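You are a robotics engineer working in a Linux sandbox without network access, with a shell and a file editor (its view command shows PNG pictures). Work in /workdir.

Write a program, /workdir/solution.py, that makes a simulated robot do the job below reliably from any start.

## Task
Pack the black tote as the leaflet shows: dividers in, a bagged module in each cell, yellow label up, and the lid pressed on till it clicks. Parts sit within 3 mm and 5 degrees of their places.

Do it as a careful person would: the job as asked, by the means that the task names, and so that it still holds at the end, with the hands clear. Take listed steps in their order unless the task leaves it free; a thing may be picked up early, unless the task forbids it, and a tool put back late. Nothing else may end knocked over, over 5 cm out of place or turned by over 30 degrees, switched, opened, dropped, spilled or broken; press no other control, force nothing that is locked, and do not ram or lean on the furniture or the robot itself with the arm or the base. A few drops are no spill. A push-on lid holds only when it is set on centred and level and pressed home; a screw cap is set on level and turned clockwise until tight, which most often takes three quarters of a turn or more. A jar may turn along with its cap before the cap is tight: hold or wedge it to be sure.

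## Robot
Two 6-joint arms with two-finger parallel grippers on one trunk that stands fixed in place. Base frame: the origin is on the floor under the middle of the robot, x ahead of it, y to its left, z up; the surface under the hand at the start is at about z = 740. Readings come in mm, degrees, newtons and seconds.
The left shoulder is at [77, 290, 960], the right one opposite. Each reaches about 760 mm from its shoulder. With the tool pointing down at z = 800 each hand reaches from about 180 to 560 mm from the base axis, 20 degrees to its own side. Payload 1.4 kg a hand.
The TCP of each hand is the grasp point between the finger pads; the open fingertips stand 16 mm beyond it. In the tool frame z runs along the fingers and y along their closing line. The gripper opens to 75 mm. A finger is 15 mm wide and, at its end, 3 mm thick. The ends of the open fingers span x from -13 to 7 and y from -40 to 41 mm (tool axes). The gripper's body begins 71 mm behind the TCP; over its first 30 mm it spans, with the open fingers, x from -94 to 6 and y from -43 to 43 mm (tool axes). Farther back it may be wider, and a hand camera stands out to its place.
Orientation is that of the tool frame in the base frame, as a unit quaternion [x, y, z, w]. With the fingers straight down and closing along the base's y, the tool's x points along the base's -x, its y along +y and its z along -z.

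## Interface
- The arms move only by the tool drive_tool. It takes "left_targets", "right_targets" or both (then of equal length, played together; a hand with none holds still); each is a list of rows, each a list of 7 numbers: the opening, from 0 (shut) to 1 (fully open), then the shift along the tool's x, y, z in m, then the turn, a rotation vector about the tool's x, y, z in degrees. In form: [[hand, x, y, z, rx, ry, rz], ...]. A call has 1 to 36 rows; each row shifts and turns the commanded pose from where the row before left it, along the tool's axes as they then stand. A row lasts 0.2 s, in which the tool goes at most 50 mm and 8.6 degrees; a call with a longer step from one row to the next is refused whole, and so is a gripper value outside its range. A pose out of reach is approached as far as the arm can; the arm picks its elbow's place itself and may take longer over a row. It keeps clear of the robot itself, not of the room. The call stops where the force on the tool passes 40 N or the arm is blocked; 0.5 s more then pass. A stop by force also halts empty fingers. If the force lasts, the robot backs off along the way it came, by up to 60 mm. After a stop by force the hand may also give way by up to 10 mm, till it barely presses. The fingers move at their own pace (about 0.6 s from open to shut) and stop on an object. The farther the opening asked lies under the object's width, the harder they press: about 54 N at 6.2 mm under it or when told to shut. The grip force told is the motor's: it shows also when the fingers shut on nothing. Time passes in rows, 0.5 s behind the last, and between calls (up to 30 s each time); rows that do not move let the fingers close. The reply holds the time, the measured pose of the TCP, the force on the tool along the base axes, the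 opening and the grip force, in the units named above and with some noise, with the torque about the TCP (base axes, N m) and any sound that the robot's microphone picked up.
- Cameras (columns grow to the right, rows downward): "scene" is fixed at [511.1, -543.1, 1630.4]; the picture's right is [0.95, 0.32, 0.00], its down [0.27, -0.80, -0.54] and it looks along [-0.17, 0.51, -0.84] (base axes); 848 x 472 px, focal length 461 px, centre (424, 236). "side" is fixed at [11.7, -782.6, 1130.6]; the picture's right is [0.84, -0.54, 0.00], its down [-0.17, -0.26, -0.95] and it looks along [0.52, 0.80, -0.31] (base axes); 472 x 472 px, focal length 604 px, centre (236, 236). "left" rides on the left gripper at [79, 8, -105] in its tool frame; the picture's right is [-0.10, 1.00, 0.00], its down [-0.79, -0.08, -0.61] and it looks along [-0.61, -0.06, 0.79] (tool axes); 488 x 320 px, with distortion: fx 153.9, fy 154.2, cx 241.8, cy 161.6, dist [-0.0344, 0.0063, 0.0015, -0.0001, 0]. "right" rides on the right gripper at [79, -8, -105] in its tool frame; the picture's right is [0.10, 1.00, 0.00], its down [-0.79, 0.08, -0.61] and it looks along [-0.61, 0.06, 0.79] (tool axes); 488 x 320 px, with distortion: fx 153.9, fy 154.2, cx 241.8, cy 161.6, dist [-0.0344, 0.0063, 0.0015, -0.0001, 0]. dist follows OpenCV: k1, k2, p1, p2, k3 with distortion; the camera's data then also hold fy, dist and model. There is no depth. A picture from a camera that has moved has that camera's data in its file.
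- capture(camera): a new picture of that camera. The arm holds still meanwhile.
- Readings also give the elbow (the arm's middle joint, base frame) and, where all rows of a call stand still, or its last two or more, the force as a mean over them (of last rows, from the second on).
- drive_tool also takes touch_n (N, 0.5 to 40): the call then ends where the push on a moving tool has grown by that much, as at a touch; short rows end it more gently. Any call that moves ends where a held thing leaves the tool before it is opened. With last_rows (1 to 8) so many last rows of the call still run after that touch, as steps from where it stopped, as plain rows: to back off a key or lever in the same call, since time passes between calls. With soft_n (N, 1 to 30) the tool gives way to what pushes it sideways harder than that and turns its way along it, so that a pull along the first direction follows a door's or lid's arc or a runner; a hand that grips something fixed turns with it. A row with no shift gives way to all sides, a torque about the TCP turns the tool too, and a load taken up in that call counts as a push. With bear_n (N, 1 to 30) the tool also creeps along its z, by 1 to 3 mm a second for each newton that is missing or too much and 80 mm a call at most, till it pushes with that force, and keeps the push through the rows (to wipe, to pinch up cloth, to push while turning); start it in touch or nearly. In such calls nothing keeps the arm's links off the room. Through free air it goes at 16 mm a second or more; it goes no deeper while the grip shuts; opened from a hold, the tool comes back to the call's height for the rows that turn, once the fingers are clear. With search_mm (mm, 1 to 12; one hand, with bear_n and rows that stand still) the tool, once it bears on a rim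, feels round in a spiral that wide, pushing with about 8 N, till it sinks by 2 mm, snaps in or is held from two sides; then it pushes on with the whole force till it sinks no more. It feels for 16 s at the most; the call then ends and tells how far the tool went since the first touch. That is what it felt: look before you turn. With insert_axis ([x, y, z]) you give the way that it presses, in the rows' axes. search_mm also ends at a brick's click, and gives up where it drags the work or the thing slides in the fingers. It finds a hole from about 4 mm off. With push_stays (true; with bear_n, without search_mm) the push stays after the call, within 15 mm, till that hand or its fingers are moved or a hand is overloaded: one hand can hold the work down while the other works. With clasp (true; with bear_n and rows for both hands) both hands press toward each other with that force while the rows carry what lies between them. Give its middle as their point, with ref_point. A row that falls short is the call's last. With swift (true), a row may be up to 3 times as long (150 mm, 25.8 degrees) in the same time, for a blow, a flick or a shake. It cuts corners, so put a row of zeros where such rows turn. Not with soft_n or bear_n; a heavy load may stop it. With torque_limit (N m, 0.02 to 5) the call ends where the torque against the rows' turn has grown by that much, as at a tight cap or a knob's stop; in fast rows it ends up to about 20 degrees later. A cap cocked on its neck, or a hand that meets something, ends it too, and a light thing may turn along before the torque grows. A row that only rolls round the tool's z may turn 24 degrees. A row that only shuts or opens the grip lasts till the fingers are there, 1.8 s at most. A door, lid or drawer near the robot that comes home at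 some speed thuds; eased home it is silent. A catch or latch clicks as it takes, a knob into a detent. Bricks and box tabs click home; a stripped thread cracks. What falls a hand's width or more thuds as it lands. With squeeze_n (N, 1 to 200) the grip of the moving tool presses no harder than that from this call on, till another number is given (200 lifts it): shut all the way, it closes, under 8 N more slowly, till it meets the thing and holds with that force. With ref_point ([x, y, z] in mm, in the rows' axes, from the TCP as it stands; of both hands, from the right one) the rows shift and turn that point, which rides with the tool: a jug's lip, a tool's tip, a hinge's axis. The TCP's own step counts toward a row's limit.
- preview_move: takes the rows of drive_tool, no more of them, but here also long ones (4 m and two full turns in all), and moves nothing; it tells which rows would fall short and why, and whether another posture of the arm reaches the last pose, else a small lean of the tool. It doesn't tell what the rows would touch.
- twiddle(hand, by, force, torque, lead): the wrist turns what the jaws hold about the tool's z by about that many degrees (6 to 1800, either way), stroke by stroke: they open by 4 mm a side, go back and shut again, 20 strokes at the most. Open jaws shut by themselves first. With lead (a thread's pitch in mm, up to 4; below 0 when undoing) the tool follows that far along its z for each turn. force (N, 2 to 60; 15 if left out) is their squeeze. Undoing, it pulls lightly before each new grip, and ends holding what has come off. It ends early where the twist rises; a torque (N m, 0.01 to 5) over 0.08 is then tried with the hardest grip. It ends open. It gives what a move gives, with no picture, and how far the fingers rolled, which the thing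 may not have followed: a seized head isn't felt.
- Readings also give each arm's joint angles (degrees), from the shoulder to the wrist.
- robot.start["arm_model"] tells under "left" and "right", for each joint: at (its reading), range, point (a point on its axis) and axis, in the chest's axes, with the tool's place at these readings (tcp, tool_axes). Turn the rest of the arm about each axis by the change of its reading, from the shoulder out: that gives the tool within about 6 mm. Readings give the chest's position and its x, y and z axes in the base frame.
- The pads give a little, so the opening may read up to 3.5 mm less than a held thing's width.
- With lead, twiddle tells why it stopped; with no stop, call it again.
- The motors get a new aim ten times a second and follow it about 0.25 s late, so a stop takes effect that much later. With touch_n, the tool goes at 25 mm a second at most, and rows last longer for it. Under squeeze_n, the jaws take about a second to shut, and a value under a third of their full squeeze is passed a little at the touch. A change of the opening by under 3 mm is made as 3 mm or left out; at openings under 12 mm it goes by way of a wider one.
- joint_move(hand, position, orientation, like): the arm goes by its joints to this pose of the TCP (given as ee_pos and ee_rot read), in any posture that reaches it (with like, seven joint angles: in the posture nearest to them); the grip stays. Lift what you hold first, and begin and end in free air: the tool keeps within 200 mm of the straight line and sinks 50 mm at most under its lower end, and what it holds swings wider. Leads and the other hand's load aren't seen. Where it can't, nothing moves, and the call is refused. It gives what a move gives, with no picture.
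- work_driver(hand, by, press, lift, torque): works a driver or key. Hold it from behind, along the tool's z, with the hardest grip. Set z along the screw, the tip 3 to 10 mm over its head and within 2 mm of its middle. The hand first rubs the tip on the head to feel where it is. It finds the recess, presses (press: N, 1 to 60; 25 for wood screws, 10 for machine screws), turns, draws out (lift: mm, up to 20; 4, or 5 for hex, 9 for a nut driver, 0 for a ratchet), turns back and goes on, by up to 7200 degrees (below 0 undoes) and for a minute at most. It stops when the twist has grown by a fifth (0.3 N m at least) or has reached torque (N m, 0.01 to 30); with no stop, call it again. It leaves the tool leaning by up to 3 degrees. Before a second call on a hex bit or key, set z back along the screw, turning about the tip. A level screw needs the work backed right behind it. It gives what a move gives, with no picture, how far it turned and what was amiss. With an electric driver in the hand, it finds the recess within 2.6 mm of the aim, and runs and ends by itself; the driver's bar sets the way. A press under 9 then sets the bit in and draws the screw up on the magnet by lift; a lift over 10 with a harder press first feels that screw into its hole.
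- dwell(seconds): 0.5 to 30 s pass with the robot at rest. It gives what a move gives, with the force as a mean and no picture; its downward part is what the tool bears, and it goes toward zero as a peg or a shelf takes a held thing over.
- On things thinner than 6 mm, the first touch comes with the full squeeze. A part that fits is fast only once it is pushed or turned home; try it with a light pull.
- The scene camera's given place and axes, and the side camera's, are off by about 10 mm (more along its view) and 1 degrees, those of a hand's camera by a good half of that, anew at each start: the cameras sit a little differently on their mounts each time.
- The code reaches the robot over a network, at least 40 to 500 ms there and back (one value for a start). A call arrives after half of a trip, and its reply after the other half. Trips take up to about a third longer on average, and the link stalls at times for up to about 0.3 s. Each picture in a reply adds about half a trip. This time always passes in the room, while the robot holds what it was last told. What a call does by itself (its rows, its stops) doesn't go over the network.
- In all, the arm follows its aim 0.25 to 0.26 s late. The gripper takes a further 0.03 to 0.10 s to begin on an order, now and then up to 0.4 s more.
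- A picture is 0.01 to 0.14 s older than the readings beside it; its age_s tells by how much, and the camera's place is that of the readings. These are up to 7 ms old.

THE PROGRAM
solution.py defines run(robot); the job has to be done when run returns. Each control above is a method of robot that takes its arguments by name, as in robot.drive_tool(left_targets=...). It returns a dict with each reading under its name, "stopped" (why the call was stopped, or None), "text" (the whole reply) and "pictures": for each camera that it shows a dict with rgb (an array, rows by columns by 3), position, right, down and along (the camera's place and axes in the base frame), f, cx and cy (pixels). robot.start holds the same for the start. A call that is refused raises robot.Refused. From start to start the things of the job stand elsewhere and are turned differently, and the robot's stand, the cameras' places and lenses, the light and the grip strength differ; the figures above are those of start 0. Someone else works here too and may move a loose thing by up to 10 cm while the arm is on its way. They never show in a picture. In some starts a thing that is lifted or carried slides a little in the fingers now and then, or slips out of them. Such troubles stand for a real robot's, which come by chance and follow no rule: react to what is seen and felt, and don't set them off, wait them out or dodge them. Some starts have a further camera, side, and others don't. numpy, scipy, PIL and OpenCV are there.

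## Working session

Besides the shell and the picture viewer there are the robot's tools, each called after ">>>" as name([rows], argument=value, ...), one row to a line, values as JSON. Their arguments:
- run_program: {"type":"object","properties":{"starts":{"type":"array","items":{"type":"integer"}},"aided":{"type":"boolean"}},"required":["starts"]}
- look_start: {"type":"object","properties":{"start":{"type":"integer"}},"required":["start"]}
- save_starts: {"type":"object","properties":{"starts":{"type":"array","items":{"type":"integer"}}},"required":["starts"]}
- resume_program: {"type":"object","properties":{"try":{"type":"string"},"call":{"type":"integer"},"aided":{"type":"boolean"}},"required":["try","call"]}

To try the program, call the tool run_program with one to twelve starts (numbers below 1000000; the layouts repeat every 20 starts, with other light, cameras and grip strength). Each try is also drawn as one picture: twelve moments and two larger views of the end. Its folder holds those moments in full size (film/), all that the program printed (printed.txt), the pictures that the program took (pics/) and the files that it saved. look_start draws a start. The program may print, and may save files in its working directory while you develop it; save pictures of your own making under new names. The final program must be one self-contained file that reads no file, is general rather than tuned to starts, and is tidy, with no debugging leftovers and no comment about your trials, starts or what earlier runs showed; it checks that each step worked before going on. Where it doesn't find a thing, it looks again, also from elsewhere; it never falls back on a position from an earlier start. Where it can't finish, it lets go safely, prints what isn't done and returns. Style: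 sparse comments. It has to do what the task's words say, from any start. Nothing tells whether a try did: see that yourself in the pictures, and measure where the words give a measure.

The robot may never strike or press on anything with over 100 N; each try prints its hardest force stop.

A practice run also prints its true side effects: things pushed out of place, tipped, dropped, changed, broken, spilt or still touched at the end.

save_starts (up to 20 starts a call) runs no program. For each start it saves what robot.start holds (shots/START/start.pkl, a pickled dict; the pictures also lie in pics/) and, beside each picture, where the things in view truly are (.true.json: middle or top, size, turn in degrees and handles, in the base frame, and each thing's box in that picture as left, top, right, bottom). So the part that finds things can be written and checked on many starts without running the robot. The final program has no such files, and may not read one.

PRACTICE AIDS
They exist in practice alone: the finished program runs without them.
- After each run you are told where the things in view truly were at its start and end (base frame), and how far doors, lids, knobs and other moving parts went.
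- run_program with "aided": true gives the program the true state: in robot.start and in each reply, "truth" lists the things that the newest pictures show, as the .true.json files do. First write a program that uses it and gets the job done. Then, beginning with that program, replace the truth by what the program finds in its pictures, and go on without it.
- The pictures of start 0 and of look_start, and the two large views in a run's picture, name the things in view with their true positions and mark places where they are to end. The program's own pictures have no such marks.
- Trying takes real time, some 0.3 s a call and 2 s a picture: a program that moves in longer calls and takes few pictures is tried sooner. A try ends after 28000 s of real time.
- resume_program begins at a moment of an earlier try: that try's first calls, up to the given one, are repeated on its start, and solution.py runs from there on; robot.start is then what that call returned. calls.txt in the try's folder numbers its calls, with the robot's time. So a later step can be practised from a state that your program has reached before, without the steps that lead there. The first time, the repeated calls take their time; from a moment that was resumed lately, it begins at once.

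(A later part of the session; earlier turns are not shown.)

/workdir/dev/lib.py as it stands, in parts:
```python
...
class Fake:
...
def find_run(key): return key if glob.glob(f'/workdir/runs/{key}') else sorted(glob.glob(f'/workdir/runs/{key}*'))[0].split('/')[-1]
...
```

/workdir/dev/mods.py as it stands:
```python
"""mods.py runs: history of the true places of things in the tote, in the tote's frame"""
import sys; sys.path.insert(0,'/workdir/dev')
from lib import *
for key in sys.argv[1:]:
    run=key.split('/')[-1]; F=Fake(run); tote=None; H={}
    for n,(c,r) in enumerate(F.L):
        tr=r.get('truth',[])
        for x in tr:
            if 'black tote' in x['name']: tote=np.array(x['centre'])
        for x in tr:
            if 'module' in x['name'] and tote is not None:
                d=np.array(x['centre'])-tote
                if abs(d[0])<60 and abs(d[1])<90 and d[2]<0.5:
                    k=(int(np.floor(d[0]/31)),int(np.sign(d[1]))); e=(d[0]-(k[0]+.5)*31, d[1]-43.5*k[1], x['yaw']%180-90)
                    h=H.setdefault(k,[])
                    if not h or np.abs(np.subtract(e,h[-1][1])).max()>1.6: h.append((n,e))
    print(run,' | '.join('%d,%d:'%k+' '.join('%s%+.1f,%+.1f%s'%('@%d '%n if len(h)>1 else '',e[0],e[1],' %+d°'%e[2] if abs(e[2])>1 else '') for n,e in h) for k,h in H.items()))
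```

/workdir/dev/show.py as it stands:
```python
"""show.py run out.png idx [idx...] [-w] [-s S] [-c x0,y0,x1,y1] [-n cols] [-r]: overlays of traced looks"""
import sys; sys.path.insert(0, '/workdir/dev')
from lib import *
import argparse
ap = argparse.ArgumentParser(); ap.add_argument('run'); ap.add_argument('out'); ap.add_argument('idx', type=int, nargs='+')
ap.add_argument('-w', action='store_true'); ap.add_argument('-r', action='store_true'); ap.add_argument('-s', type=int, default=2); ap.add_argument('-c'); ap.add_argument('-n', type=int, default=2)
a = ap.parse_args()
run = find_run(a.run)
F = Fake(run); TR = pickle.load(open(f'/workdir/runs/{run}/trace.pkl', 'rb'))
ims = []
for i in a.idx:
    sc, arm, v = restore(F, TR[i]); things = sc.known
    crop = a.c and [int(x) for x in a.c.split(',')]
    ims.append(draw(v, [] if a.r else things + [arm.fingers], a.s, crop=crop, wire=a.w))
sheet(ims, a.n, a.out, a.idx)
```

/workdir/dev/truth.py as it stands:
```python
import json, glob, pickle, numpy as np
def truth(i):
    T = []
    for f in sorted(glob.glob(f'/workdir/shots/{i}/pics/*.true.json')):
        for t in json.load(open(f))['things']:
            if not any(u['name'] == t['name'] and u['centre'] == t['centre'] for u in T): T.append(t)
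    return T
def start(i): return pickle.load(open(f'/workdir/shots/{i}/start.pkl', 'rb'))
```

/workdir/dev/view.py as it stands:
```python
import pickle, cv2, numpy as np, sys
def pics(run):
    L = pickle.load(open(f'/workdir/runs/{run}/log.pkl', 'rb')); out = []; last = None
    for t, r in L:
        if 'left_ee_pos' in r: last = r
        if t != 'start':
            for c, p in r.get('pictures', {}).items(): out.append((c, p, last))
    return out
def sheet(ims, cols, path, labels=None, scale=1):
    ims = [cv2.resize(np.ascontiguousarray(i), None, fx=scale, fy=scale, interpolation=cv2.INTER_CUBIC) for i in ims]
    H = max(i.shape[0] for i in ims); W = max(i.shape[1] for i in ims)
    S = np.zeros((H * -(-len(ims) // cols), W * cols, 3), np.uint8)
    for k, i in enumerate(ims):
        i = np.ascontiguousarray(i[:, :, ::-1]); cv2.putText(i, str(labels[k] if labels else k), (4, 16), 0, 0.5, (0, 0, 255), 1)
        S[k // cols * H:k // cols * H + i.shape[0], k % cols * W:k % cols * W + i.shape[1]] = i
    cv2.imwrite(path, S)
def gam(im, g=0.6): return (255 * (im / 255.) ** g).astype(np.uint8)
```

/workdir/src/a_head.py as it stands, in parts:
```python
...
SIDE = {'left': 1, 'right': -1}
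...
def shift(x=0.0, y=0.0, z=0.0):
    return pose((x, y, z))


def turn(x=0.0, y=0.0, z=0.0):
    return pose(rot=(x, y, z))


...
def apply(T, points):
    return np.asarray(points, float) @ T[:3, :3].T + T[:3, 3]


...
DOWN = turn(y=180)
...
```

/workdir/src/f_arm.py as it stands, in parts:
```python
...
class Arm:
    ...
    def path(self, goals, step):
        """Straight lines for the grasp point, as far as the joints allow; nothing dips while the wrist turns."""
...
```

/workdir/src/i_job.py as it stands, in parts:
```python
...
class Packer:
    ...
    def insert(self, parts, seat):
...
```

```bash
cd /workdir; cat > dev/selfc.py <<'EOF'
import sys; sys.path.insert(0,'/workdir/dev')
from lib import *
def skel(side,q):
    points = np.array([[60, 0, 960], [80, 0, 960], [80, 0, 1224], [325, 0, 1284], [325, 0, 1210], [325, 0, 1210.0]])
    points[:, 1] = 300 * side
    axes = np.array([[0, 0, -side], [0, 1, 0], [0, 1, 0], [0, 1, 0], [side, 0, 0], [0, 0, side]], float)
    chain = np.eye(4)
    for j, angle in enumerate(q - np.array([0, 0, 90, 90, 90, 0])):
        step = shift(*points[j]) @ turn(*axes[j] * angle) @ shift(*-points[j])
        points[j], axes[j] = apply(chain, points[j]), chain[:3, :3] @ axes[j]
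        chain = chain @ step
    T = chain @ shift(281, 300 * side, 1043.7) @ DOWN
    return dict(fore=np.linspace(points[2],points[3],20), w1=np.linspace(points[3],points[4],8), hand=apply(T,np.linspace((-44,0,-166),(-44,0,-80),8)), fing=apply(T,np.linspace((-44,0,-80),(0,0,0),8)), cam=apply(T,[(79,0,-105)]))
for key in sys.argv[1:]:
    run=find_run(key); F=Fake(run); last=None
    for n,(c,r) in enumerate(F.L):
        if 'left_ee_pos' not in r: continue
        S={h:skel(s,np.delete(r[h+'_joint angles'],2)) for h,s in SIDE.items()}
        D={(a,b):np.linalg.norm(S['left'][a][:,None]-S['right'][b][None],axis=2).min() for a in S['left'] for b in S['right']}
        o=sorted(D,key=D.get)[:4]; hit='other arm' in r.get('text','')
        if (hit or D[o[0]]<110) and (last is None or hit!=last[1] or abs(D[o[0]]-last[0])>8):
            print(run,n,'HIT' if hit else '   ',' '.join('%s-%s %d'%(*k,D[k]) for k in o)); last=(D[o[0]],hit)
EOF
python3 dev/selfc.py 020_start41 018_start29 011_start16 011_start3 020_start17 018_start26| awk 'NR<=200' | grep -v "fing-fing" | head -90
```

```text
018_start29 743 HIT hand-cam 125 fing-cam 132 w1-cam 132 fore-cam 171
```

```bash
cd /workdir; sed -i 's/D\[o\[0\]\]<110/D[o[0]]<150/' dev/selfc.py; python3 dev/selfc.py 020_start41 018_start29 011_start16 011_start3 020_start17 018_start26 016_start41 016_start62| cut -c1-150 | head -90
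```

```text
020_start41 52     fing-cam 122 hand-cam 127 cam-cam 145 hand-w1 158
020_start41 250     hand-hand 140 hand-fing 140 fing-hand 140 fing-fing 140
020_start41 291     hand-hand 125 hand-fing 125 fing-hand 125 fing-fing 125
020_start41 296 HIT hand-hand 123 fing-hand 123 hand-fing 124 fing-fing 124
020_start41 297     hand-hand 123 fing-hand 123 hand-fing 124 fing-fing 124
020_start41 435 HIT hand-hand 126 fing-hand 126 fing-fing 128 hand-fing 128
020_start41 436     hand-hand 126 fing-hand 126 fing-fing 128 hand-fing 128
020_start41 446 HIT hand-hand 125 fing-hand 125 fing-fing 127 hand-fing 128
020_start41 447     hand-hand 125 fing-hand 125 fing-fing 127 hand-fing 128
020_start41 458 HIT hand-hand 126 fing-hand 126 fing-fing 128 hand-fing 129
020_start41 459     hand-hand 126 fing-hand 126 fing-fing 128 hand-fing 129
020_start41 470 HIT hand-hand 126 fing-hand 126 fing-fing 129 hand-fing 130
020_start41 471     hand-hand 126 fing-hand 126 fing-fing 129 hand-fing 130
020_start41 485 HIT hand-hand 124 fing-hand 124 fing-fing 126 hand-fing 126
020_start41 486     hand-hand 124 fing-hand 124 fing-fing 126 hand-fing 126
020_start41 539 HIT hand-hand 124 fing-hand 124 hand-fing 125 fing-fing 125
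020_start41 540     hand-hand 125 fing-hand 125 hand-fing 126 fing-fing 126
020_start41 549 HIT hand-hand 123 fing-hand 123 hand-fing 124 fing-fing 124
020_start41 550     hand-hand 124 fing-hand 124 hand-fing 125 fing-fing 125
020_start41 559 HIT hand-hand 123 fing-hand 123 fing-fing 125 hand-fing 125
020_start41 560     hand-hand 123 fing-hand 123 fing-fing 125 hand-fing 125
020_start41 571 HIT hand-hand 123 fing-hand 123 fing-fing 125 hand-fing 125
020_start41 572     hand-hand 123 fing-hand 123 fing-fing 125 hand-fing 125
020_start41 587 HIT hand-hand 124 fing-hand 124 fing-fing 126 hand-fing 127
020_start41 588     hand-hand 124 fing-hand 124 fing-fing 126 hand-fing 127
020_start41 599 HIT hand-hand 125 fing-hand 125 fing-fing 127 hand-fing 128
020_start41 600     hand-hand 125 fing-hand 125 fing-fing 127 hand-fing 128
020_start41 612 HIT hand-hand 125 fing-hand 125 fing-fing 127 hand-fing 127
020_start41 613     hand-hand 125 fing-hand 125 fing-fing 128 hand-fing 128
020_start41 624 HIT hand-hand 125 fing-hand 125 fing-fing 128 hand-fing 129
020_start41 625     hand-hand 125 fing-hand 125 fing-fing 128 hand-fing 129
020_start41 640 HIT hand-hand 124 fing-hand 124 fing-fing 126 hand-fing 126
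020_start41 641     hand-hand 125 fing-hand 125 fing-fing 127 hand-fing 127
020_start41 650 HIT hand-hand 124 fing-hand 124 hand-fing 125 fing-fing 125
020_start41 651     hand-hand 124 fing-hand 124 hand-fing 125 fing-fing 125
020_start41 661 HIT hand-hand 123 fing-hand 123 hand-fing 124 fing-fing 124
020_start41 662     hand-hand 123 fing-hand 123 hand-fing 124 fing-fing 124
018_start29 45     cam-fing 132 cam-hand 133 cam-cam 149 cam-w1 157
018_start29 685     hand-cam 144 fing-cam 144 w1-cam 163 fing-fing 169
018_start29 692     hand-cam 135 fing-cam 135 fing-fing 165 w1-cam 167
018_start29 738     hand-cam 126 w1-cam 131 fing-cam 135 fore-cam 168
018_start29 743 HIT hand-cam 125 fing-cam 132 w1-cam 132 fore-cam 171
018_start29 744     hand-cam 125 fing-cam 132 w1-cam 132 fore-cam 171
018_start29 745 HIT hand-cam 125 fing-cam 132 w1-cam 132 fore-cam 171
018_start29 751     hand-cam 125 fing-cam 132 w1-cam 132 fore-cam 171
018_start29 754 HIT hand-cam 125 fing-cam 132 w1-cam 132 fore-cam 171
018_start29 760     hand-cam 125 w1-cam 132 fing-cam 132 fore-cam 171
018_start29 763 HIT hand-cam 125 w1-cam 132 fing-cam 132 fore-cam 171
018_start29 769     hand-cam 126 w1-cam 132 fing-cam 133 fore-cam 171
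018_start29 772 HIT hand-cam 126 w1-cam 132 fing-cam 133 fore-cam 171
018_start29 778     hand-cam 126 w1-cam 132 fing-cam 133 fore-cam 171
018_start29 781 HIT hand-cam 125 w1-cam 132 fing-cam 133 fore-cam 171
018_start29 786     hand-cam 125 w1-cam 132 fing-cam 133 fore-cam 171
018_start29 790 HIT hand-cam 126 w1-cam 132 fing-cam 133 fore-cam 171
018_start29 791     hand-cam 126 w1-cam 132 fing-cam 133 fore-cam 171
011_start16 25     cam-hand 147 cam-fing 148 cam-w1 161 cam-cam 163
011_start16 56     cam-cam 136 cam-fing 142 cam-hand 151 fing-fing 172
011_start16 341 HIT fing-hand 111 fing-fing 111 hand-hand 111 hand-fing 111
011_start3 29     cam-fing 135 cam-hand 137 cam-cam 153 cam-w1 162
011_start3 48     cam-fing 127 cam-hand 157 w1-hand 162 w1-fing 162
011_start3 194     hand-hand 148 hand-fing 148 fing-hand 148 fing-fing 148
011_start3 333 HIT fing-hand 124 fing-fing 124 hand-hand 124 hand-fing 125
011_start3 383     hand-hand 147 hand-fing 147 fing-hand 147 fing-fing 147
011_start3 421     hand-cam 103 fing-cam 103 w1-cam 139 fing-fing 176
011_start3 439     fing-cam 114 hand-cam 119 hand-w1 183 hand-hand 183
011_start3 449     hand-cam 138 fing-cam 138 w1-cam 190 w1-fore 201
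011_start3 460     hand-cam 114 fing-cam 114 w1-cam 141 fing-fing 178
020_start17 42     cam-fing 131 w1-hand 135 hand-hand 135 w1-w1 138
020_start17 100     fing-fing 81 hand-fing 99 hand-hand 127 fing-hand 127
020_start17 104     fing-fing 53 hand-fing 83 hand-hand 97 fing-hand 97
020_start17 115     fing-fing 101 fing-hand 133 hand-fing 143 hand-hand 143
020_start17 445     hand-cam 140 fing-cam 144 w1-cam 150 fing-fing 189
018_start26 45     cam-fing 125 cam-hand 129 cam-cam 149 cam-w1 162
018_start26 67     cam-fing 117 cam-hand 147 cam-cam 162 w1-hand 163
018_start26 560     hand-cam 148 fing-cam 149 w1-cam 163 fing-fing 174
018_start26 573     hand-cam 139 fing-cam 139 w1-cam 167 fing-fing 172
016_start41 38     fing-cam 119 hand-cam 125 cam-cam 142 hand-w1 156
016_start41 206     hand-hand 140 hand-fing 140 fing-hand 140 fing-fing 140
016_start41 247     w1-fore 131 fore-fore 136 hand-fore 137 hand-hand 139
016_start41 323     w1-fore 123 fore-fore 125 hand-hand 134 fing-hand 134
016_start41 361     fing-cam 112 hand-cam 119 fing-fing 169 w1-fore 173
016_start41 505     hand-hand 140 fing-hand 140 fing-fing 140 hand-fing 140
016_start62 33     cam-fing 145 cam-hand 149 cam-cam 151 cam-w1 174
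016_start62 58     cam-fing 137 w1-hand 173 w1-fing 173 hand-hand 173
```

```bash
cd /workdir; for r in 020_start17 020_start28 020_start168 020_start41 018_start26 018_start29; do echo $r; grep -E "release|opened|PLACED" runs/$r/log.txt | paste - - - | grep module | sed -E 's/p[0-9]+ //g; s/release //; s/PLACED module//' | cut -c1-220; done; python3 dev/mods.py runs/020_*
```

```text
020_start17
True 764.00 [-0.1 -2.4 18.4 -7.2 -0.2 -0.0] [-2.1 0.1 -1.1] 1.51	opened 23.90 [-1.6 -4.2 18.3 -7.5 -0.1 -0.3]	 (42,49) [0.0 -6.3 0.1 0.2 -0.0 0.9]
True 766.00 [0.4 0.3 19.9 0.2 -0.3 0.0] [-1.5 0.4 -0.5] 0.63	opened 24.20 [1.0 -1.7 23.7 -0.2 -0.6 -0.0]	 (38,40) [-1.1 0.8 0.0 0.0 -0.0 0.1]
True 765.00 [-0.0 -0.0 17.6 0.1 0.0 0.1] [1.0 -0.1 -0.2] 1.48	opened 23.90 [-0.3 -0.0 16.2 -0.0 0.1 0.1]	 (74,75) [0.4 -0.1 0.1 -0.1 0.0 0.1]
True 765.00 [-0.4 0.6 18.8 -0.1 -0.0 -0.0] [0.8 0.6 0.2] 2.54	opened 24.20 [-0.4 0.7 18.6 -0.1 -0.0 -0.0]	 (74,81) [-0.3 -1.8 0.0 0.0 -0.0 0.4]
True 766.00 [-0.5 -1.9 20.4 -4.2 -0.1 -0.1] [-2.5 -0.7 -0.9] 0.91	opened 24.20 [-0.0 -3.7 24.4 -4.6 -0.1 -0.2]	 (36,36) [0.9 -1.4 -0.0 0.1 0.0 1.1]
True 758.00 [-0.9 -0.0 9.8 0.1 -0.2 -0.1] [3.0 -0.7 0.4] 0.61	opened 24.20 [-0.9 0.2 10.0 0.2 -0.2 -0.2]	 (58,58) [1.2 -0.4 0.1 0.1 0.0 -0.7]
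True 758.00 [0.1 0.4 9.8 0.1 0.1 -0.4] [-2.5 -0.4 -1.3] 0.83	opened 24.50 [0.2 -1.4 12.0 -0.3 0.0 0.2]	 (70,71) [0.2 -1.7 0.1 0.1 0.0 1.2]
True 767.00 [-0.6 -0.0 19.1 0.1 -0.0 0.0] [0.0 -0.3 0.0] 0.94	opened 24.50 [0.7 -3.7 20.7 -0.8 -0.5 0.2]	 (27,30) [0.7 -3.2 -0.0 0.0 0.0 -0.3]
020_start28
True 764.00 [-0.3 0.5 15.4 0.1 0.0 0.1] [0.6 0.5 0.1] 0.78	opened 24.00 [-0.7 -0.1 15.7 -0.1 0.0 -0.0]	 (73,73) [-1.5 -0.0 0.1 -0.0 -0.0 -0.3]
True 759.00 [-0.0 0.4 14.0 0.0 -0.1 0.0] [-1.5 -0.8 0.2] 3.95	opened 24.10 [0.6 0.2 12.0 -0.2 -0.2 -0.0]	 (70,72) [0.5 -1.1 0.1 0.0 0.0 -0.3]
True 755.00 [-0.8 -0.2 7.2 -0.0 0.0 -0.1] [2.0 1.3 -0.3] 0.98	opened 24.00 [-0.6 -0.4 7.7 -0.0 -0.2 0.0]	 (88,94) [-0.5 -0.3 0.1 -0.0 -0.0 -0.4]
020_start168
True 767.00 [0.1 0.2 19.6 0.2 0.1 0.1] [1.9 0.3 -0.2] 1.88	opened 23.90 [-0.2 0.2 20.0 0.0 0.2 -0.0]	 (75,75) [-1.4 0.4 -0.0 -0.2 -0.0 0.2]
True 756.00 [0.0 -0.5 9.1 -0.2 -0.1 -0.0] [1.5 1.2 -0.1] 1.74	opened 23.90 [0.9 -0.9 11.5 -0.2 -0.1 -0.0]	 (50,57) [0.4 -0.3 0.0 0.0 0.0 -0.1]
True 756.00 [-0.2 0.4 10.0 -0.0 0.2 -0.2] [1.3 1.2 0.0] 3.20	opened 24.20 [0.2 -0.1 11.8 -0.1 0.1 -0.2]	 (67,81) [0.2 0.4 0.0 0.0 0.0 -0.5]
True 767.00 [0.4 0.6 18.6 0.1 0.1 0.1] [0.1 0.3 0.2] 0.57	opened 23.90 [1.6 -1.2 18.7 -0.4 -0.1 0.1]	 (54,55) [0.8 -0.9 0.0 0.1 0.0 -0.2]
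True 768.00 [-0.3 0.3 20.1 0.3 -0.0 -0.1] [-0.6 -0.8 0.1] 1.01	opened 24.20 [1.4 2.6 18.6 0.5 -0.6 -0.1]	 (71,91) [-0.7 0.6 0.0 -0.2 -0.0 -0.1]
020_start41
True 766.00 [0.1 0.6 19.0 0.1 -0.0 -0.1] [0.1 0.3 0.1] 1.82	opened 24.20 [-0.1 2.5 17.9 0.4 -0.0 -0.1]	 (106,121) [1.1 -0.2 0.1 -0.1 0.0 -1.2]
018_start26
True 778.00 [0.5 0.5 31.0 0.2 0.0 -0.0] [-1.2 -0.7 -1.2] 4.70	opened 25.20 [0.1 -0.3 30.6 -0.2 0.1 0.1]	 (40,54) [-0.7 -0.9 0.1 -0.1 0.0 -0.7]
True 766.00 [0.4 -0.3 20.5 0.1 -0.1 0.1] [0.3 0.1 0.6] 5.82	opened 25.20 [0.2 -0.3 20.1 0.1 -0.1 0.1]	 (46,66) [2.3 -0.5 0.0 -0.1 -0.0 0.4]
True 766.00 [0.1 0.4 19.4 0.1 -0.0 0.1] [-0.2 0.3 0.8] 5.59	opened 25.20 [-0.4 -0.0 18.9 0.1 -0.0 0.1]	 (51,65) [1.5 0.2 0.0 -0.2 0.0 0.4]
True 774.00 [0.5 1.1 30.3 0.0 0.0 -0.1] [0.2 -1.0 -0.8] 7.95	opened 25.20 [1.2 -1.4 28.2 -0.6 -0.1 -0.2]	 (70,89) [-0.1 1.3 0.1 -0.1 0.0 0.3]
True 773.00 [0.1 -0.7 29.0 -0.1 -0.1 0.1] [0.5 -0.1 0.5] 8.50	opened 25.20 [-0.2 -0.1 31.8 0.1 -0.2 0.2]	 (78,99) [-1.6 -0.6 0.0 0.1 -0.0 -0.4]
True 767.00 [-0.7 0.1 23.3 -0.0 0.0 -0.2] [0.8 -0.2 0.2] 6.46	opened 25.20 [-0.5 0.1 24.2 0.1 0.1 0.2]	 (75,114) [-0.3 -0.4 -0.0 0.0 -0.0 -0.0]
True 770.00 [-0.3 0.3 24.1 0.2 -0.5 -0.0] [-1.9 -0.5 0.3] 4.87	opened 25.20 [0.3 0.4 24.5 0.2 -0.5 -0.0]	 (60,81) [3.8 -0.3 -0.0 -0.1 0.0 -0.2]
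True 775.00 [0.0 -0.6 28.4 -0.1 -0.1 -0.1] [0.8 1.2 -0.3] 5.87	opened 25.20 [0.1 -0.2 29.1 -0.1 -0.1 -0.2]	 (72,85) [-0.1 -0.0 0.0 0.0 -0.0 -0.0]
018_start29
True 776.00 [0.6 -0.5 30.4 -0.1 -0.1 0.1] [0.3 -0.1 -0.5] 6.54	opened 25.40 [-0.3 -0.9 31.7 -0.2 0.0 0.0]	 (85,99) [-0.2 0.8 -0.0 -0.0 0.0 1.1]
False 767.00 [1.7 -1.2 24.9 -0.5 -0.3 0.1] [-0.8 2.2 3.8] 4.70	opened 25.20 [1.4 -0.3 25.1 -0.2 -0.3 0.2]	 (75,104) [1.3 -1.6 0.0 0.0 0.0 0.0]
True 763.00 [0.3 0.7 18.4 0.1 -0.1 0.2] [-1.2 -0.1 -1.1] 7.25	opened 25.20 [0.2 0.5 18.6 -0.0 -0.0 0.2]	 (26,46) [3.6 0.4 -0.0 -0.2 0.0 0.3]
True 774.00 [0.4 -0.5 28.8 -0.1 -0.1 0.0] [-1.4 -1.6 0.2] 6.55	opened 25.40 [0.3 -1.0 30.8 -0.2 -0.2 -0.1]	 (43,58) [3.1 -1.1 0.0 -0.0 0.0 -0.1]
True 774.00 [-0.4 0.6 28.0 0.1 0.0 0.1] [-3.1 -1.4 0.7] 5.76	opened 25.20 [0.3 -3.1 29.6 -0.8 -0.3 0.1]	 (32,48) [-3.6 -1.6 -0.0 -0.1 -0.0 -0.1]
True 762.00 [0.2 -0.2 13.9 0.1 0.3 0.2] [-1.3 -0.7 -0.3] 3.76	opened 25.20 [0.2 -0.1 14.1 0.1 0.3 0.2]	 (24,43) [2.5 -0.7 -0.0 -0.1 -0.0 -0.1]
True 765.00 [0.7 -0.1 18.3 0.1 0.1 -0.0] [0.4 -0.2 0.3] 4.96	opened 25.40 [1.0 0.2 16.9 -0.1 0.1 -0.0]	 (73,91) [0.7 -1.0 -0.0 -0.0 -0.0 -0.5]
True 777.00 [0.8 -0.0 30.0 0.0 0.0 0.0] [-1.5 -0.9 -0.3] 5.36	opened 25.40 [-0.2 0.0 30.2 0.2 0.2 0.1]	 (71,78) [1.0 0.6 0.0 0.0 0.0 -0.1]
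020_start168 1,1:-2.5,-0.5 | 0,1:+0.5,+0.5 | -1,1:-0.5,+0.5 | -2,1:+1.5,+1.5 | 1,-1:-2.5,-0.5
020_start17 1,1:@317 +3.5,+0.5 @738 +1.5,+2.5 | 0,1:-0.5,-0.5 | -1,1:+0.5,+0.5 | -2,1:-1.5,+1.5 | 1,-1:@535 -0.5,+1.5 +2° @911 -0.5,-0.5 +3° @914 -0.5,+1.5 +4° | 0,-1:+0.5,+1.5 | -1,-1:+1.5,-0.5 | -2,-1:+3.5,+0.5
020_start28 1,1:-1.5,-2.5 | 0,1:+0.5,+0.5 | -1,1:@403 -1.5,-1.5 @434 +0.5,-1.5
020_start41 1,1:-1.5,+1.5
```

```bash
cd /workdir; cat dev/m_drop.py; grep -E "DROP|drop" runs/019_start0/log.txt | cut -c1-200 | head -50; cat dev/routes.py
```

```text
def run(robot):
    import pickle
    robot = Recorder(robot); job = Packer(robot); job.survey()
    sc = job.scene; arm = sc.arms[1]; rng = np.random.default_rng(1)
    part = min(sc.modules, key=lambda m: np.linalg.norm(m.centre[:2] - (430, -230)))
    grip = min((g for g in grips(part) if g.pose[2, 3] > 50 and abs(g.pose[0, 3]) < 1 and g.width == 21 and 0.3 < abs(g.pose[0, 2]) < 0.4), key=lambda g: -arm.margin(part.T @ g.pose))
    job.park(arm.other); home = part.T
    job.pick(arm, part, grip, lambda: None)
    def true(reply=None):
        x = min((x for x in (reply or arm.reply)['truth'] if 'module' in x['name']), key=lambda x: np.linalg.norm((x['centre'] - home[:3, 3])[:2]))
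        return np.r_[x['centre'], x.get('tilt', 0), x['yaw']]
    rows = []
    try:
        for n in range(144):
            variant, h = n % 4, (28, 28, 18)[n // 4 % 3]
            arm.go(job.aim(arm, shift(*rng.normal(0, 1.5, 2), h + 6) @ home), step=20)
            goal = job.aim(arm, shift(z=h) @ home)
            for _ in range(3):
                arm.go(goal, rest=2, gain=(0.6, 0.6, 0.2))
            pre = arm.read[:3, 3]
            if variant == 1: arm.grip(0, squeeze_n=4)
            if variant == 3: arm.grip(0)
            before, p0, held = true(), arm.read[:3, 3], part.T
            arm.grip(35 if variant == 2 else 25)
            after, p1 = true(), arm.read[:3, 3]
            ax = home[:3, :3]
            rows.append(np.r_[variant, before[2] - after[2], before[3], (after - before)[:3] @ ax, (p0 - pre) @ ax, (p1 - p0) @ ax, after[3]])
            log('DROP', rows[-1])
            if after[3] > 3 or after[2] > 777: print('fell', rows[-1]); break
            place = shift(*(after - before)[:2]) @ shift(*(held - home)[:2, 3]) @ home
            sc.lodge(part, sc.bag_holder, inv(sc.bag_holder.T) @ place, STANDING)
            arm.opening = 36 / 75
            if n % 12 == 11: job.look(arm); home = shift(*((home - part.T)[:3, 3] @ part.T[:3, 0]) * part.T[:3, 0]) @ part.T
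            arm.go(part.T @ grip.pose, step=15); arm.settle(part.T @ grip.pose, 1.3, 2)
            arm.grip(0, squeeze_n=40); sc.take(part, arm, grip.pose, 21)
            if not arm.holds(21): print('missed'); break
            arm.go(shift(z=15) @ arm.T)
    except Exception as e:
        import traceback; print(traceback.format_exc()[-600:])
    np.save('drops.npy', np.array(rows)); robot.save()
p5 DROP [0.0 29.0 0.0 -0.3 -1.0 -29.0 0.0 0.0 0.0 -0.1 -0.1 -0.0 0.0]
p5 DROP [1.0 26.0 1.0 -0.6 -1.9 -26.0 0.0 0.1 0.0 0.0 0.0 -0.1 0.0]
p5 DROP [2.0 26.0 0.0 -1.5 -1.6 -26.0 0.0 0.0 0.0 -0.2 0.4 0.0 0.0]
p5 DROP [3.0 29.0 0.0 0.0 0.0 -29.0 0.1 -0.0 -0.0 -0.3 -0.6 -0.1 0.0]
p5 DROP [0.0 26.0 0.0 0.0 0.0 -26.0 0.0 0.0 0.0 0.2 0.5 0.7 0.0]
p5 DROP [1.0 28.0 1.0 -0.3 -1.0 -28.0 -0.1 0.1 0.0 -0.1 -0.1 -0.0 0.0]
p5 DROP [2.0 28.0 0.0 -0.3 -1.0 -28.0 0.0 0.0 0.0 0.1 0.1 -0.4 0.0]
p5 DROP [3.0 26.0 0.0 -1.5 -1.6 -26.0 0.0 0.0 0.0 0.3 0.1 -0.4 0.0]
p5 DROP [0.0 19.0 0.0 0.0 0.0 -19.0 0.0 0.0 0.0 0.6 0.2 -0.5 0.0]
p5 DROP [1.0 18.0 0.0 0.0 0.0 -18.0 0.2 -0.1 0.2 0.0 0.0 0.0 0.0]
p5 DROP [2.0 19.0 1.0 0.0 0.0 -19.0 0.0 0.0 0.0 0.6 0.4 -0.2 0.0]
p5 DROP [3.0 16.0 2.0 -0.3 -1.0 -16.0 -0.1 0.0 0.0 0.1 -0.1 0.1 0.0]
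p6 DROP [0.0 30.0 1.0 0.3 0.9 -30.0 0.0 0.0 0.0 0.1 0.5 -0.4 1.0]
p6 DROP [1.0 28.0 1.0 -0.1 3.1 -28.0 -0.1 0.0 -0.0 0.2 0.2 -0.0 0.0]
p6 DROP [2.0 27.0 0.0 0.3 0.9 -27.0 0.0 0.0 0.0 0.2 0.9 -0.3 0.0]
p6 DROP [3.0 26.0 0.0 -0.3 -1.0 -26.0 0.0 0.0 0.0 -0.4 0.1 0.1 0.0]
p6 DROP [0.0 38.0 0.0 0.9 17.4 -38.0 0.0 0.0 0.0 -0.6 0.6 -0.2 82.0]
import os; os.environ['OMP_NUM_THREADS'] = os.environ['OPENBLAS_NUM_THREADS'] = '1'
import sys,time; sys.path.insert(0,'/workdir/dev')
from needs import *
def name(a,g):
    z=g.pose[:3,2]; p=np.degrees(np.arctan2(z[0]*np.sign(-g.pose[0,0]*z[2]+1e-9),-z[2]))
    return '%s%+.0f/%.0f'%(a.hand[0],g.pose[0,3],p)
for s in map(int,sys.argv[1:]):
    job=scene(s); sc=job.scene; out=[]; t0=time.time()
    for parts,seat in job.steps():
        parts=[p for p in parts if p.parent is not sc.tote]
        r=Planner(sc,parts,seat,None).route()
        if r is None: out.append('NONE'); part=parts[0]; k=0
        else: c,part,holds,k=r; out.append('%.0f:'%c+'>'.join(name(*h) for h in holds))
        sc.lodge(part,sc.tote,seat@FLIPS[k],part.play)
    print(s,'%.0fs'%(time.time()-t0),*out)
```

```bash
cd /workdir; cat dev/drops.py; python3 dev/drops.py runs/020_* runs/018_* -v | cut -c1-200
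```

```text
"""drops.py runs: for each module (lengthwise, lateral; base axes y, x): true offset before opening, after, and the estimates"""
import sys; sys.path.insert(0,'/workdir/dev')
from lib import *
rows=[]
for key in [a for a in sys.argv[1:] if a!='-v']:
    run=key.split('/')[-1]; F=Fake(run); TR=pickle.load(open(f'/workdir/runs/{run}/trace.pkl','rb'))
    tote=None; prev=None
    for i,(a,b) in enumerate(zip(TR,TR[1:])):
        held=[x for x in a['things'] if x[2] and x[0]>8]
        if not held or any(x[2] for x in b['things']): continue
        k=held[0][0]; hand=held[0][2]
        def true(n):
            tr=F.L[n][1].get('truth',[]); T=[x for x in b['things'] if x[0]==k][0][1]
            m=[x for x in tr if 'module' in x['name']]; t=[x for x in tr if 'black tote' in x['name']]
            if not m or not t: return None
            x=min(m,key=lambda x:np.linalg.norm((x['centre']-T[:3,3])[:2])); return np.r_[np.array(x['centre'])-t[0]['centre'],x.get('tilt',0)]
        def est(t):
            g=lambda k:[x for x in t['things'] if x[0]==k][0]
            tt=g(1)[1]; d=apply(inv(tt)@g(k)[1],[0,0,29]); s=np.sign(tt[1,0]); return np.array([-s*d[1],s*d[0]]),g(k)[3]
        opens=[n for n in range(a['call'],b['call']) if F.L[n][0][0]=='drive_tool' and F.L[n][0][1].get(hand+'_targets',[[0]])[0][0]>0.1]
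        if not opens or true(opens[0]-1) is None or true(opens[0]+1) is None or true(a['call']) is None and true(a['call']-1) is None: continue
        t0=true(a['call']) if true(a['call']) is not None else true(a['call']-1)
        t1,t2=true(opens[0]-1),true(opens[0]+1); seat=np.array([(np.floor(t2[0]/31)+.5)*31,43.5*np.sign(t2[1])])
        j=i+2 if i+2<len(TR) and TR[i+2]['call']==b['call']+1 else i+1
        e=est(TR[j]); sg=np.sign(seat)
        row=np.r_[est(a)[0]-t0[:2],t1[:2]-seat,t2[:2]-t1[:2],t2[:2]-seat,e[0]-t2[:2],t1[2]+1,abs(seat[0])>20]; rows.append(np.r_[row[:10]*np.tile(sg,5),row[10:]])
        if '-v' in sys.argv or np.linalg.norm(row[6:8])>2.6: print(run[4:],i,hand[0],seat,'esterr',row[:2].round(1),'at release',row[2:4],'h',row[10],'tilt',t1[3],'drop',row[4:6],'end',row[6:8],'end esterr',row[8:10].round(1),e[1])
R=np.array(rows)
for nm,m in (('inner',R[:,11]==0),('outer',R[:,11]==1)):
    print(nm,m.sum(),'(outward +) esterr, at release, drop, end, end esterr\n mean',R[m,:11].mean(0),'\n std ',R[m,:11].std(0))
start168 57 l [46.5 43.5] esterr [1.9 0.9] at release [-2.5 -0.5] h 20.0 tilt 0.0 drop [0. 0.] end [-2.5 -0.5] end esterr [ 1.5 -0.6] (75, 75)
start168 73 r [15.5 43.5] esterr [-0.1 -0.2] at release [0.5 0.5] h 9.0 tilt 0.0 drop [0. 0.] end [0.5 0.5] end esterr [-0.2  0.2] (50, 57)
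start168 89 r [-15.5  43.5] esterr [ 0.  -0.3] at release [-0.5  0.5] h 10.0 tilt 0.0 drop [0. 0.] end [-0.5  0.5] end esterr [0.2 0. ] (67, 81)
start168 103 r [-46.5  43.5] esterr [0.4 0.3] at release [-0.5  0.5] h 18.0 tilt 0.0 drop [2. 1.] end [1.5 1.5] end esterr [-0.  -0.4] (54, 55)
start168 117 r [ 46.5 -43.5] esterr [-0.2  0.9] at release [-0.5 -1.5] h 16.0 tilt 1.0 drop [-2.  1.] end [-2.5 -0.5] end esterr [ 1.4 -0.6] (71, 91)
start17 63 r [46.5 43.5] esterr [-0.3 -0.4] at release [-1.5  0.5] h 18.0 tilt 7.0 drop [5. 0.] end [3.5 0.5] end esterr [ 2.4 -0.2] (42, 49)
start17 77 r [15.5 43.5] esterr [0.3 0.1] at release [-0.5  0.5] h 20.0 tilt 1.0 drop [ 0. -1.] end [-0.5 -0.5] end esterr [-0.3 -0.3] (38, 40)
start17 89 r [-15.5  43.5] esterr [-0.4 -0.2] at release [0.5 0.5] h 17.0 tilt 0.0 drop [0. 0.] end [0.5 0.5] end esterr [-0.4  0.2] (74, 75)
start17 101 r [-46.5  43.5] esterr [ 0.6 -0.7] at release [0.5 1.5] h 18.0 tilt 2.0 drop [-2.  0.] end [-1.5  1.5] end esterr [ 0.1 -0.9] (74, 81)
start17 115 r [ 46.5 -43.5] esterr [ 2.8 -1.4] at release [-3.5  0.5] h 22.0 tilt 4.0 drop [3. 1.] end [-0.5  1.5] end esterr [ 1.4 -0.9] (36, 36)
start17 139 r [ 15.5 -43.5] esterr [-0.4 -2.8] at release [0.5 1.5] h 10.0 tilt 1.0 drop [0. 0.] end [0.5 1.5] end esterr [-0.1 -0.6] (58, 58)
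start17 151 r [-15.5 -43.5] esterr [-0.9 -0.6] at release [0.5 0.5] h 10.0 tilt 2.0 drop [ 1. -1.] end [ 1.5 -0.5] end esterr [0.2 0.4] (70, 71)
start17 163 r [-46.5 -43.5] esterr [-0.9 -0.4] at release [ 1.5 -0.5] h 19.0 tilt 3.0 drop [2. 1.] end [3.5 0.5] end esterr [ 0.2 -0.1] (27, 30)
start28 57 l [46.5 43.5] esterr [0.5 2.5] at release [-1.5 -2.5] h 15.0 tilt 1.0 drop [0. 0.] end [-1.5 -2.5] end esterr [1.  1.3] (73, 73)
start28 71 r [15.5 43.5] esterr [0.1 0.8] at release [-0.5 -0.5] h 14.0 tilt 1.0 drop [1. 1.] end [0.5 0.5] end esterr [0.6 0.3] (70, 72)
start28 91 r [-15.5  43.5] esterr [-0.3  1. ] at release [ 0.5 -1.5] h 7.0 tilt 0.0 drop [0. 0.] end [ 0.5 -1.5] end esterr [-0.2  1.3] (88, 94)
start41 56 r [46.5 43.5] esterr [ 0.5 -0.1] at release [-1.5  0.5] h 19.0 tilt 1.0 drop [0. 1.] end [-1.5  1.5] end esterr [ 1.1 -0.1] (106, 121)
start26 57 l [46.5 43.5] esterr [-0.4 -0.6] at release [-0.5  1.5] h 31.0 tilt 1.0 drop [0. 0.] end [-0.5  1.5] end esterr [ 0.9 -1.8] (40, 54)
start26 69 r [15.5 43.5] esterr [-0.2 -0.8] at release [0.5 1.5] h 20.0 tilt 0.0 drop [0. 0.] end [0.5 1.5] end esterr [-0.1  1.1] (46, 66)
start26 83 r [-15.5  43.5] esterr [ 0.2 -1.2] at release [-0.5  1.5] h 19.0 tilt 1.0 drop [0. 0.] end [-0.5  1.5] end esterr [0.2 0.3] (51, 65)
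start26 103 r [-46.5  43.5] esterr [0.1 0.2] at release [ 1.5 -0.5] h 30.0 tilt 0.0 drop [0. 0.] end [ 1.5 -0.5] end esterr [0.3 0.9] (70, 89)
start26 119 r [ 46.5 -43.5] esterr [-0.6  0.2] at release [-0.5 -0.5] h 28.0 tilt 0.0 drop [0. 0.] end [-0.5 -0.5] end esterr [-0.7  1.8] (78, 99)
start26 137 r [ 15.5 -43.5] esterr [-0.4 -0.1] at release [0.5 0.5] h 23.0 tilt 0.0 drop [-1.  0.] end [-0.5  0.5] end esterr [ 0.1 -0.5] (75, 114)
start26 151 r [-15.5 -43.5] esterr [-0.7 -1.4] at release [0.5 0.5] h 22.0 tilt 4.0 drop [0. 2.] end [0.5 2.5] end esterr [-0.2  1. ] (60, 81)
start26 165 r [-46.5 -43.5] esterr [-0.5  0.2] at release [ 0.5 -0.5] h 28.0 tilt 1.0 drop [0. 0.] end [ 0.5 -0.5] end esterr [-0.1  0.3] (72, 85)
start28 55 l [46.5 43.5] esterr [0.5 0.1] at release [-0.5  0.5] h 28.0 tilt 1.0 drop [0. 0.] end [-0.5  0.5] end esterr [ 0.1 -2. ] (57, 71)
start28 67 r [15.5 43.5] esterr [-0.   0.3] at release [ 0.5 -0.5] h 18.0 tilt 2.0 drop [ 0. -1.] end [ 0.5 -1.5] end esterr [0.2 5.4] (37, 62)
start28 81 r [-15.5  43.5] esterr [ 0.3 -0.1] at release [0.5 0.5] h 20.0 tilt 0.0 drop [0. 0.] end [0.5 0.5] end esterr [0.1 4.4] (56, 86)
start28 97 r [-46.5  43.5] esterr [-0.3 -1.7] at release [0.5 1.5] h 26.0 tilt 5.0 drop [-3.  3.] end [-2.5  4.5] end esterr [4.9 2.6] (22, 65)
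start28 113 r [ 46.5 -43.5] esterr [0.5 0.5] at release [-1.5 -0.5] h 26.0 tilt 1.0 drop [-2.  0.] end [-3.5 -0.5] end esterr [0.4 0.1] (103, 128)
start28 131 r [ 15.5 -43.5] esterr [-0.2  0.5] at release [-0.5 -0.5] h 19.0 tilt 1.0 drop [1. 1.] end [0.5 0.5] end esterr [-0.1  2.4] (78, 95)
start28 145 r [-15.5 -43.5] esterr [0.1 0.2] at release [ 0.5 -0.5] h 18.0 tilt 0.0 drop [-1.  0.] end [-0.5 -0.5] end esterr [0.7 0.8] (71, 93)
start28 161 r [-46.5 -43.5] esterr [0.3 0.6] at release [ 0.5 -1.5] h 33.0 tilt 0.0 drop [0. 0.] end [ 0.5 -1.5] end esterr [0.1 0.7] (59, 69)
start29 63 l [46.5 43.5] esterr [0.5 0.3] at release [-0.5  0.5] h 31.0 tilt 1.0 drop [-1.  0.] end [-1.5  0.5] end esterr [ 0.2 -0.4] (85, 99)
start29 83 r [15.5 43.5] esterr [-0.5  0.4] at release [1.5 1.5] h 24.0 tilt 1.0 drop [0. 0.] end [1.5 1.5] end esterr [0.1 0.1] (75, 104)
start29 99 r [-15.5  43.5] esterr [0.8 0.1] at release [-1.5  0.5] h 19.0 tilt 0.0 drop [ 0. -1.] end [-1.5 -0.5] end esterr [1.  4.4] (26, 46)
start29 113 r [-46.5  43.5] esterr [0.4 0.2] at release [0.5 0.5] h 29.0 tilt 1.0 drop [0. 0.] end [0.5 0.5] end esterr [1.1 2.9] (43, 58)
start29 129 r [ 46.5 -43.5] esterr [ 0.5 -0.2] at release [-1.5 -0.5] h 28.0 tilt 0.0 drop [0. 0.] end [-1.5 -0.5] end esterr [ 2.5 -3.4] (32, 48)
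start29 147 r [ 15.5 -43.5] esterr [-0.3  0.6] at release [ 0.5 -0.5] h 14.0 tilt 1.0 drop [0. 0.] end [ 0.5 -0.5] end esterr [0.2 2.7] (24, 43)
start29 159 r [-15.5 -43.5] esterr [-0.4 -0. ] at release [0.5 0.5] h 18.0 tilt 1.0 drop [0. 0.] end [0.5 0.5] end esterr [ 0.4 -0.1] (73, 91)
start29 189 r [-46.5 -43.5] esterr [-0.   0.4] at release [ 0.5 -1.5] h 30.0 tilt 0.0 drop [0. 0.] end [ 0.5 -1.5] end esterr [0.6 0.2] (71, 78)
inner 20 (outward +) esterr, at release, drop, end, end esterr
 mean [-0.02  0.17  0.1   0.15  0.05 -0.2   0.15 -0.05 -0.07  0.56 16.55] 
 std  [0.41 0.84 0.66 0.85 0.5  0.68 0.73 1.07 0.37 1.99 4.88]
outer 21 (outward +) esterr, at release, drop, end, end esterr
 mean [ 0.29  0.01 -1.02  0.5   0.19  0.1  -0.83  0.6   0.22  0.16 24.43] 
 std  [0.81 0.86 0.85 0.93 1.74 0.81 1.67 1.34 1.49 1.43 5.64]
```

```bash
cd /workdir; grep -E "^p1(5[3-9]|6[0-5]) " runs/020_start17/log.txt | grep -v cen | cut -c1-160; python3 dev/show.py 020_start17 tmp/a.png 162 163 100 101 -s 3 -c 100,40,400,300
```

```text
p153 PLACED module (70,71) [0.2 -1.7 0.1 0.1 0.0 1.2]
p153 SNAP 691 1055.20
p153 plan module 12.30 (right,[0.0 0.0 60.2],[0.0 -58.0 0.0])
p154 at part (72,78) [660.9 -439.4 745.0]
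p155 at part (45,60) [660.7 -439.3 745.0]
p155 gripped 21.10 35.10 [2.6 -0.1 0.6] [-0.8 1.6 -1.0 3.2 0.3 -5.1]
p157 held (54,98) (142,152) off [-4.4 -0.0 84.8 0.0 0.4 -0.3]
p157   low [-1.9 -1.0 80.0 -0.5 0.3 -0.1] [1.1 -0.3 0.5] 4.21
p157   low [-0.7 -0.3 71.4 -0.5 0.3 -0.1] [4.2 -0.2 0.1] 3.48
p157   low [0.8 2.2 66.8 0.0 -0.0 0.3] [-0.5 -0.2 0.6] 2.52
p159 held (58,102) (150,162) off [0.9 -0.4 65.1 0.1 -0.2 0.2]
p159   low [0.5 -0.6 57.7 0.1 -0.2 -0.3] [1.7 -0.6 -0.5] -1.51
p159   low [0.3 -0.2 53.6 -0.1 -0.2 -0.1] [-5.2 0.4 -0.7] 0.58
p159   low [0.3 -0.3 48.7 0.2 -0.1 -0.0] [-4.9 0.5 0.2] 1.99
p159   low [-0.0 -1.0 44.2 0.0 -0.1 0.0] [-1.8 -0.3 1.6] 2.95
p159   low [-0.5 -0.5 40.2 -0.1 -0.1 -0.0] [-0.2 -0.1 -0.1] 3.31
p161 held (39,56) (160,181) off [0.8 -0.1 39.9 0.0 -0.4 0.1]
p161   low [1.1 -0.3 34.9 -0.1 -0.3 0.3] [-0.8 -0.3 0.1] 4.51
p161   low [0.9 -0.1 28.7 0.0 -0.2 0.2] [-0.8 -1.5 -0.1] 4.51
p161   low [0.8 -0.4 22.4 -0.1 -0.2 0.1] [-0.5 -0.3 0.4] 4.56
p161   low [-0.5 -1.0 19.3 -0.2 0.3 0.0] [0.5 0.0 -0.4] 3.60
p163 held (20,24) (148,169) off [-0.6 -0.0 19.1 0.1 -0.0 0.0]
p163 release True 767.00 [-0.6 -0.0 19.1 0.1 -0.0 0.0] [0.0 -0.3 0.0] 0.94
p163 opened 24.50 [0.7 -3.7 20.7 -0.8 -0.5 0.2]
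p165 PLACED module (27,30) [0.7 -3.2 -0.0 0.0 0.0 -0.3]
p165 SNAP 744 1135.70
p165 plan lid 2.58 (right,[0.0 0.0 32.4],[0.0 -50.0 0.0])
```

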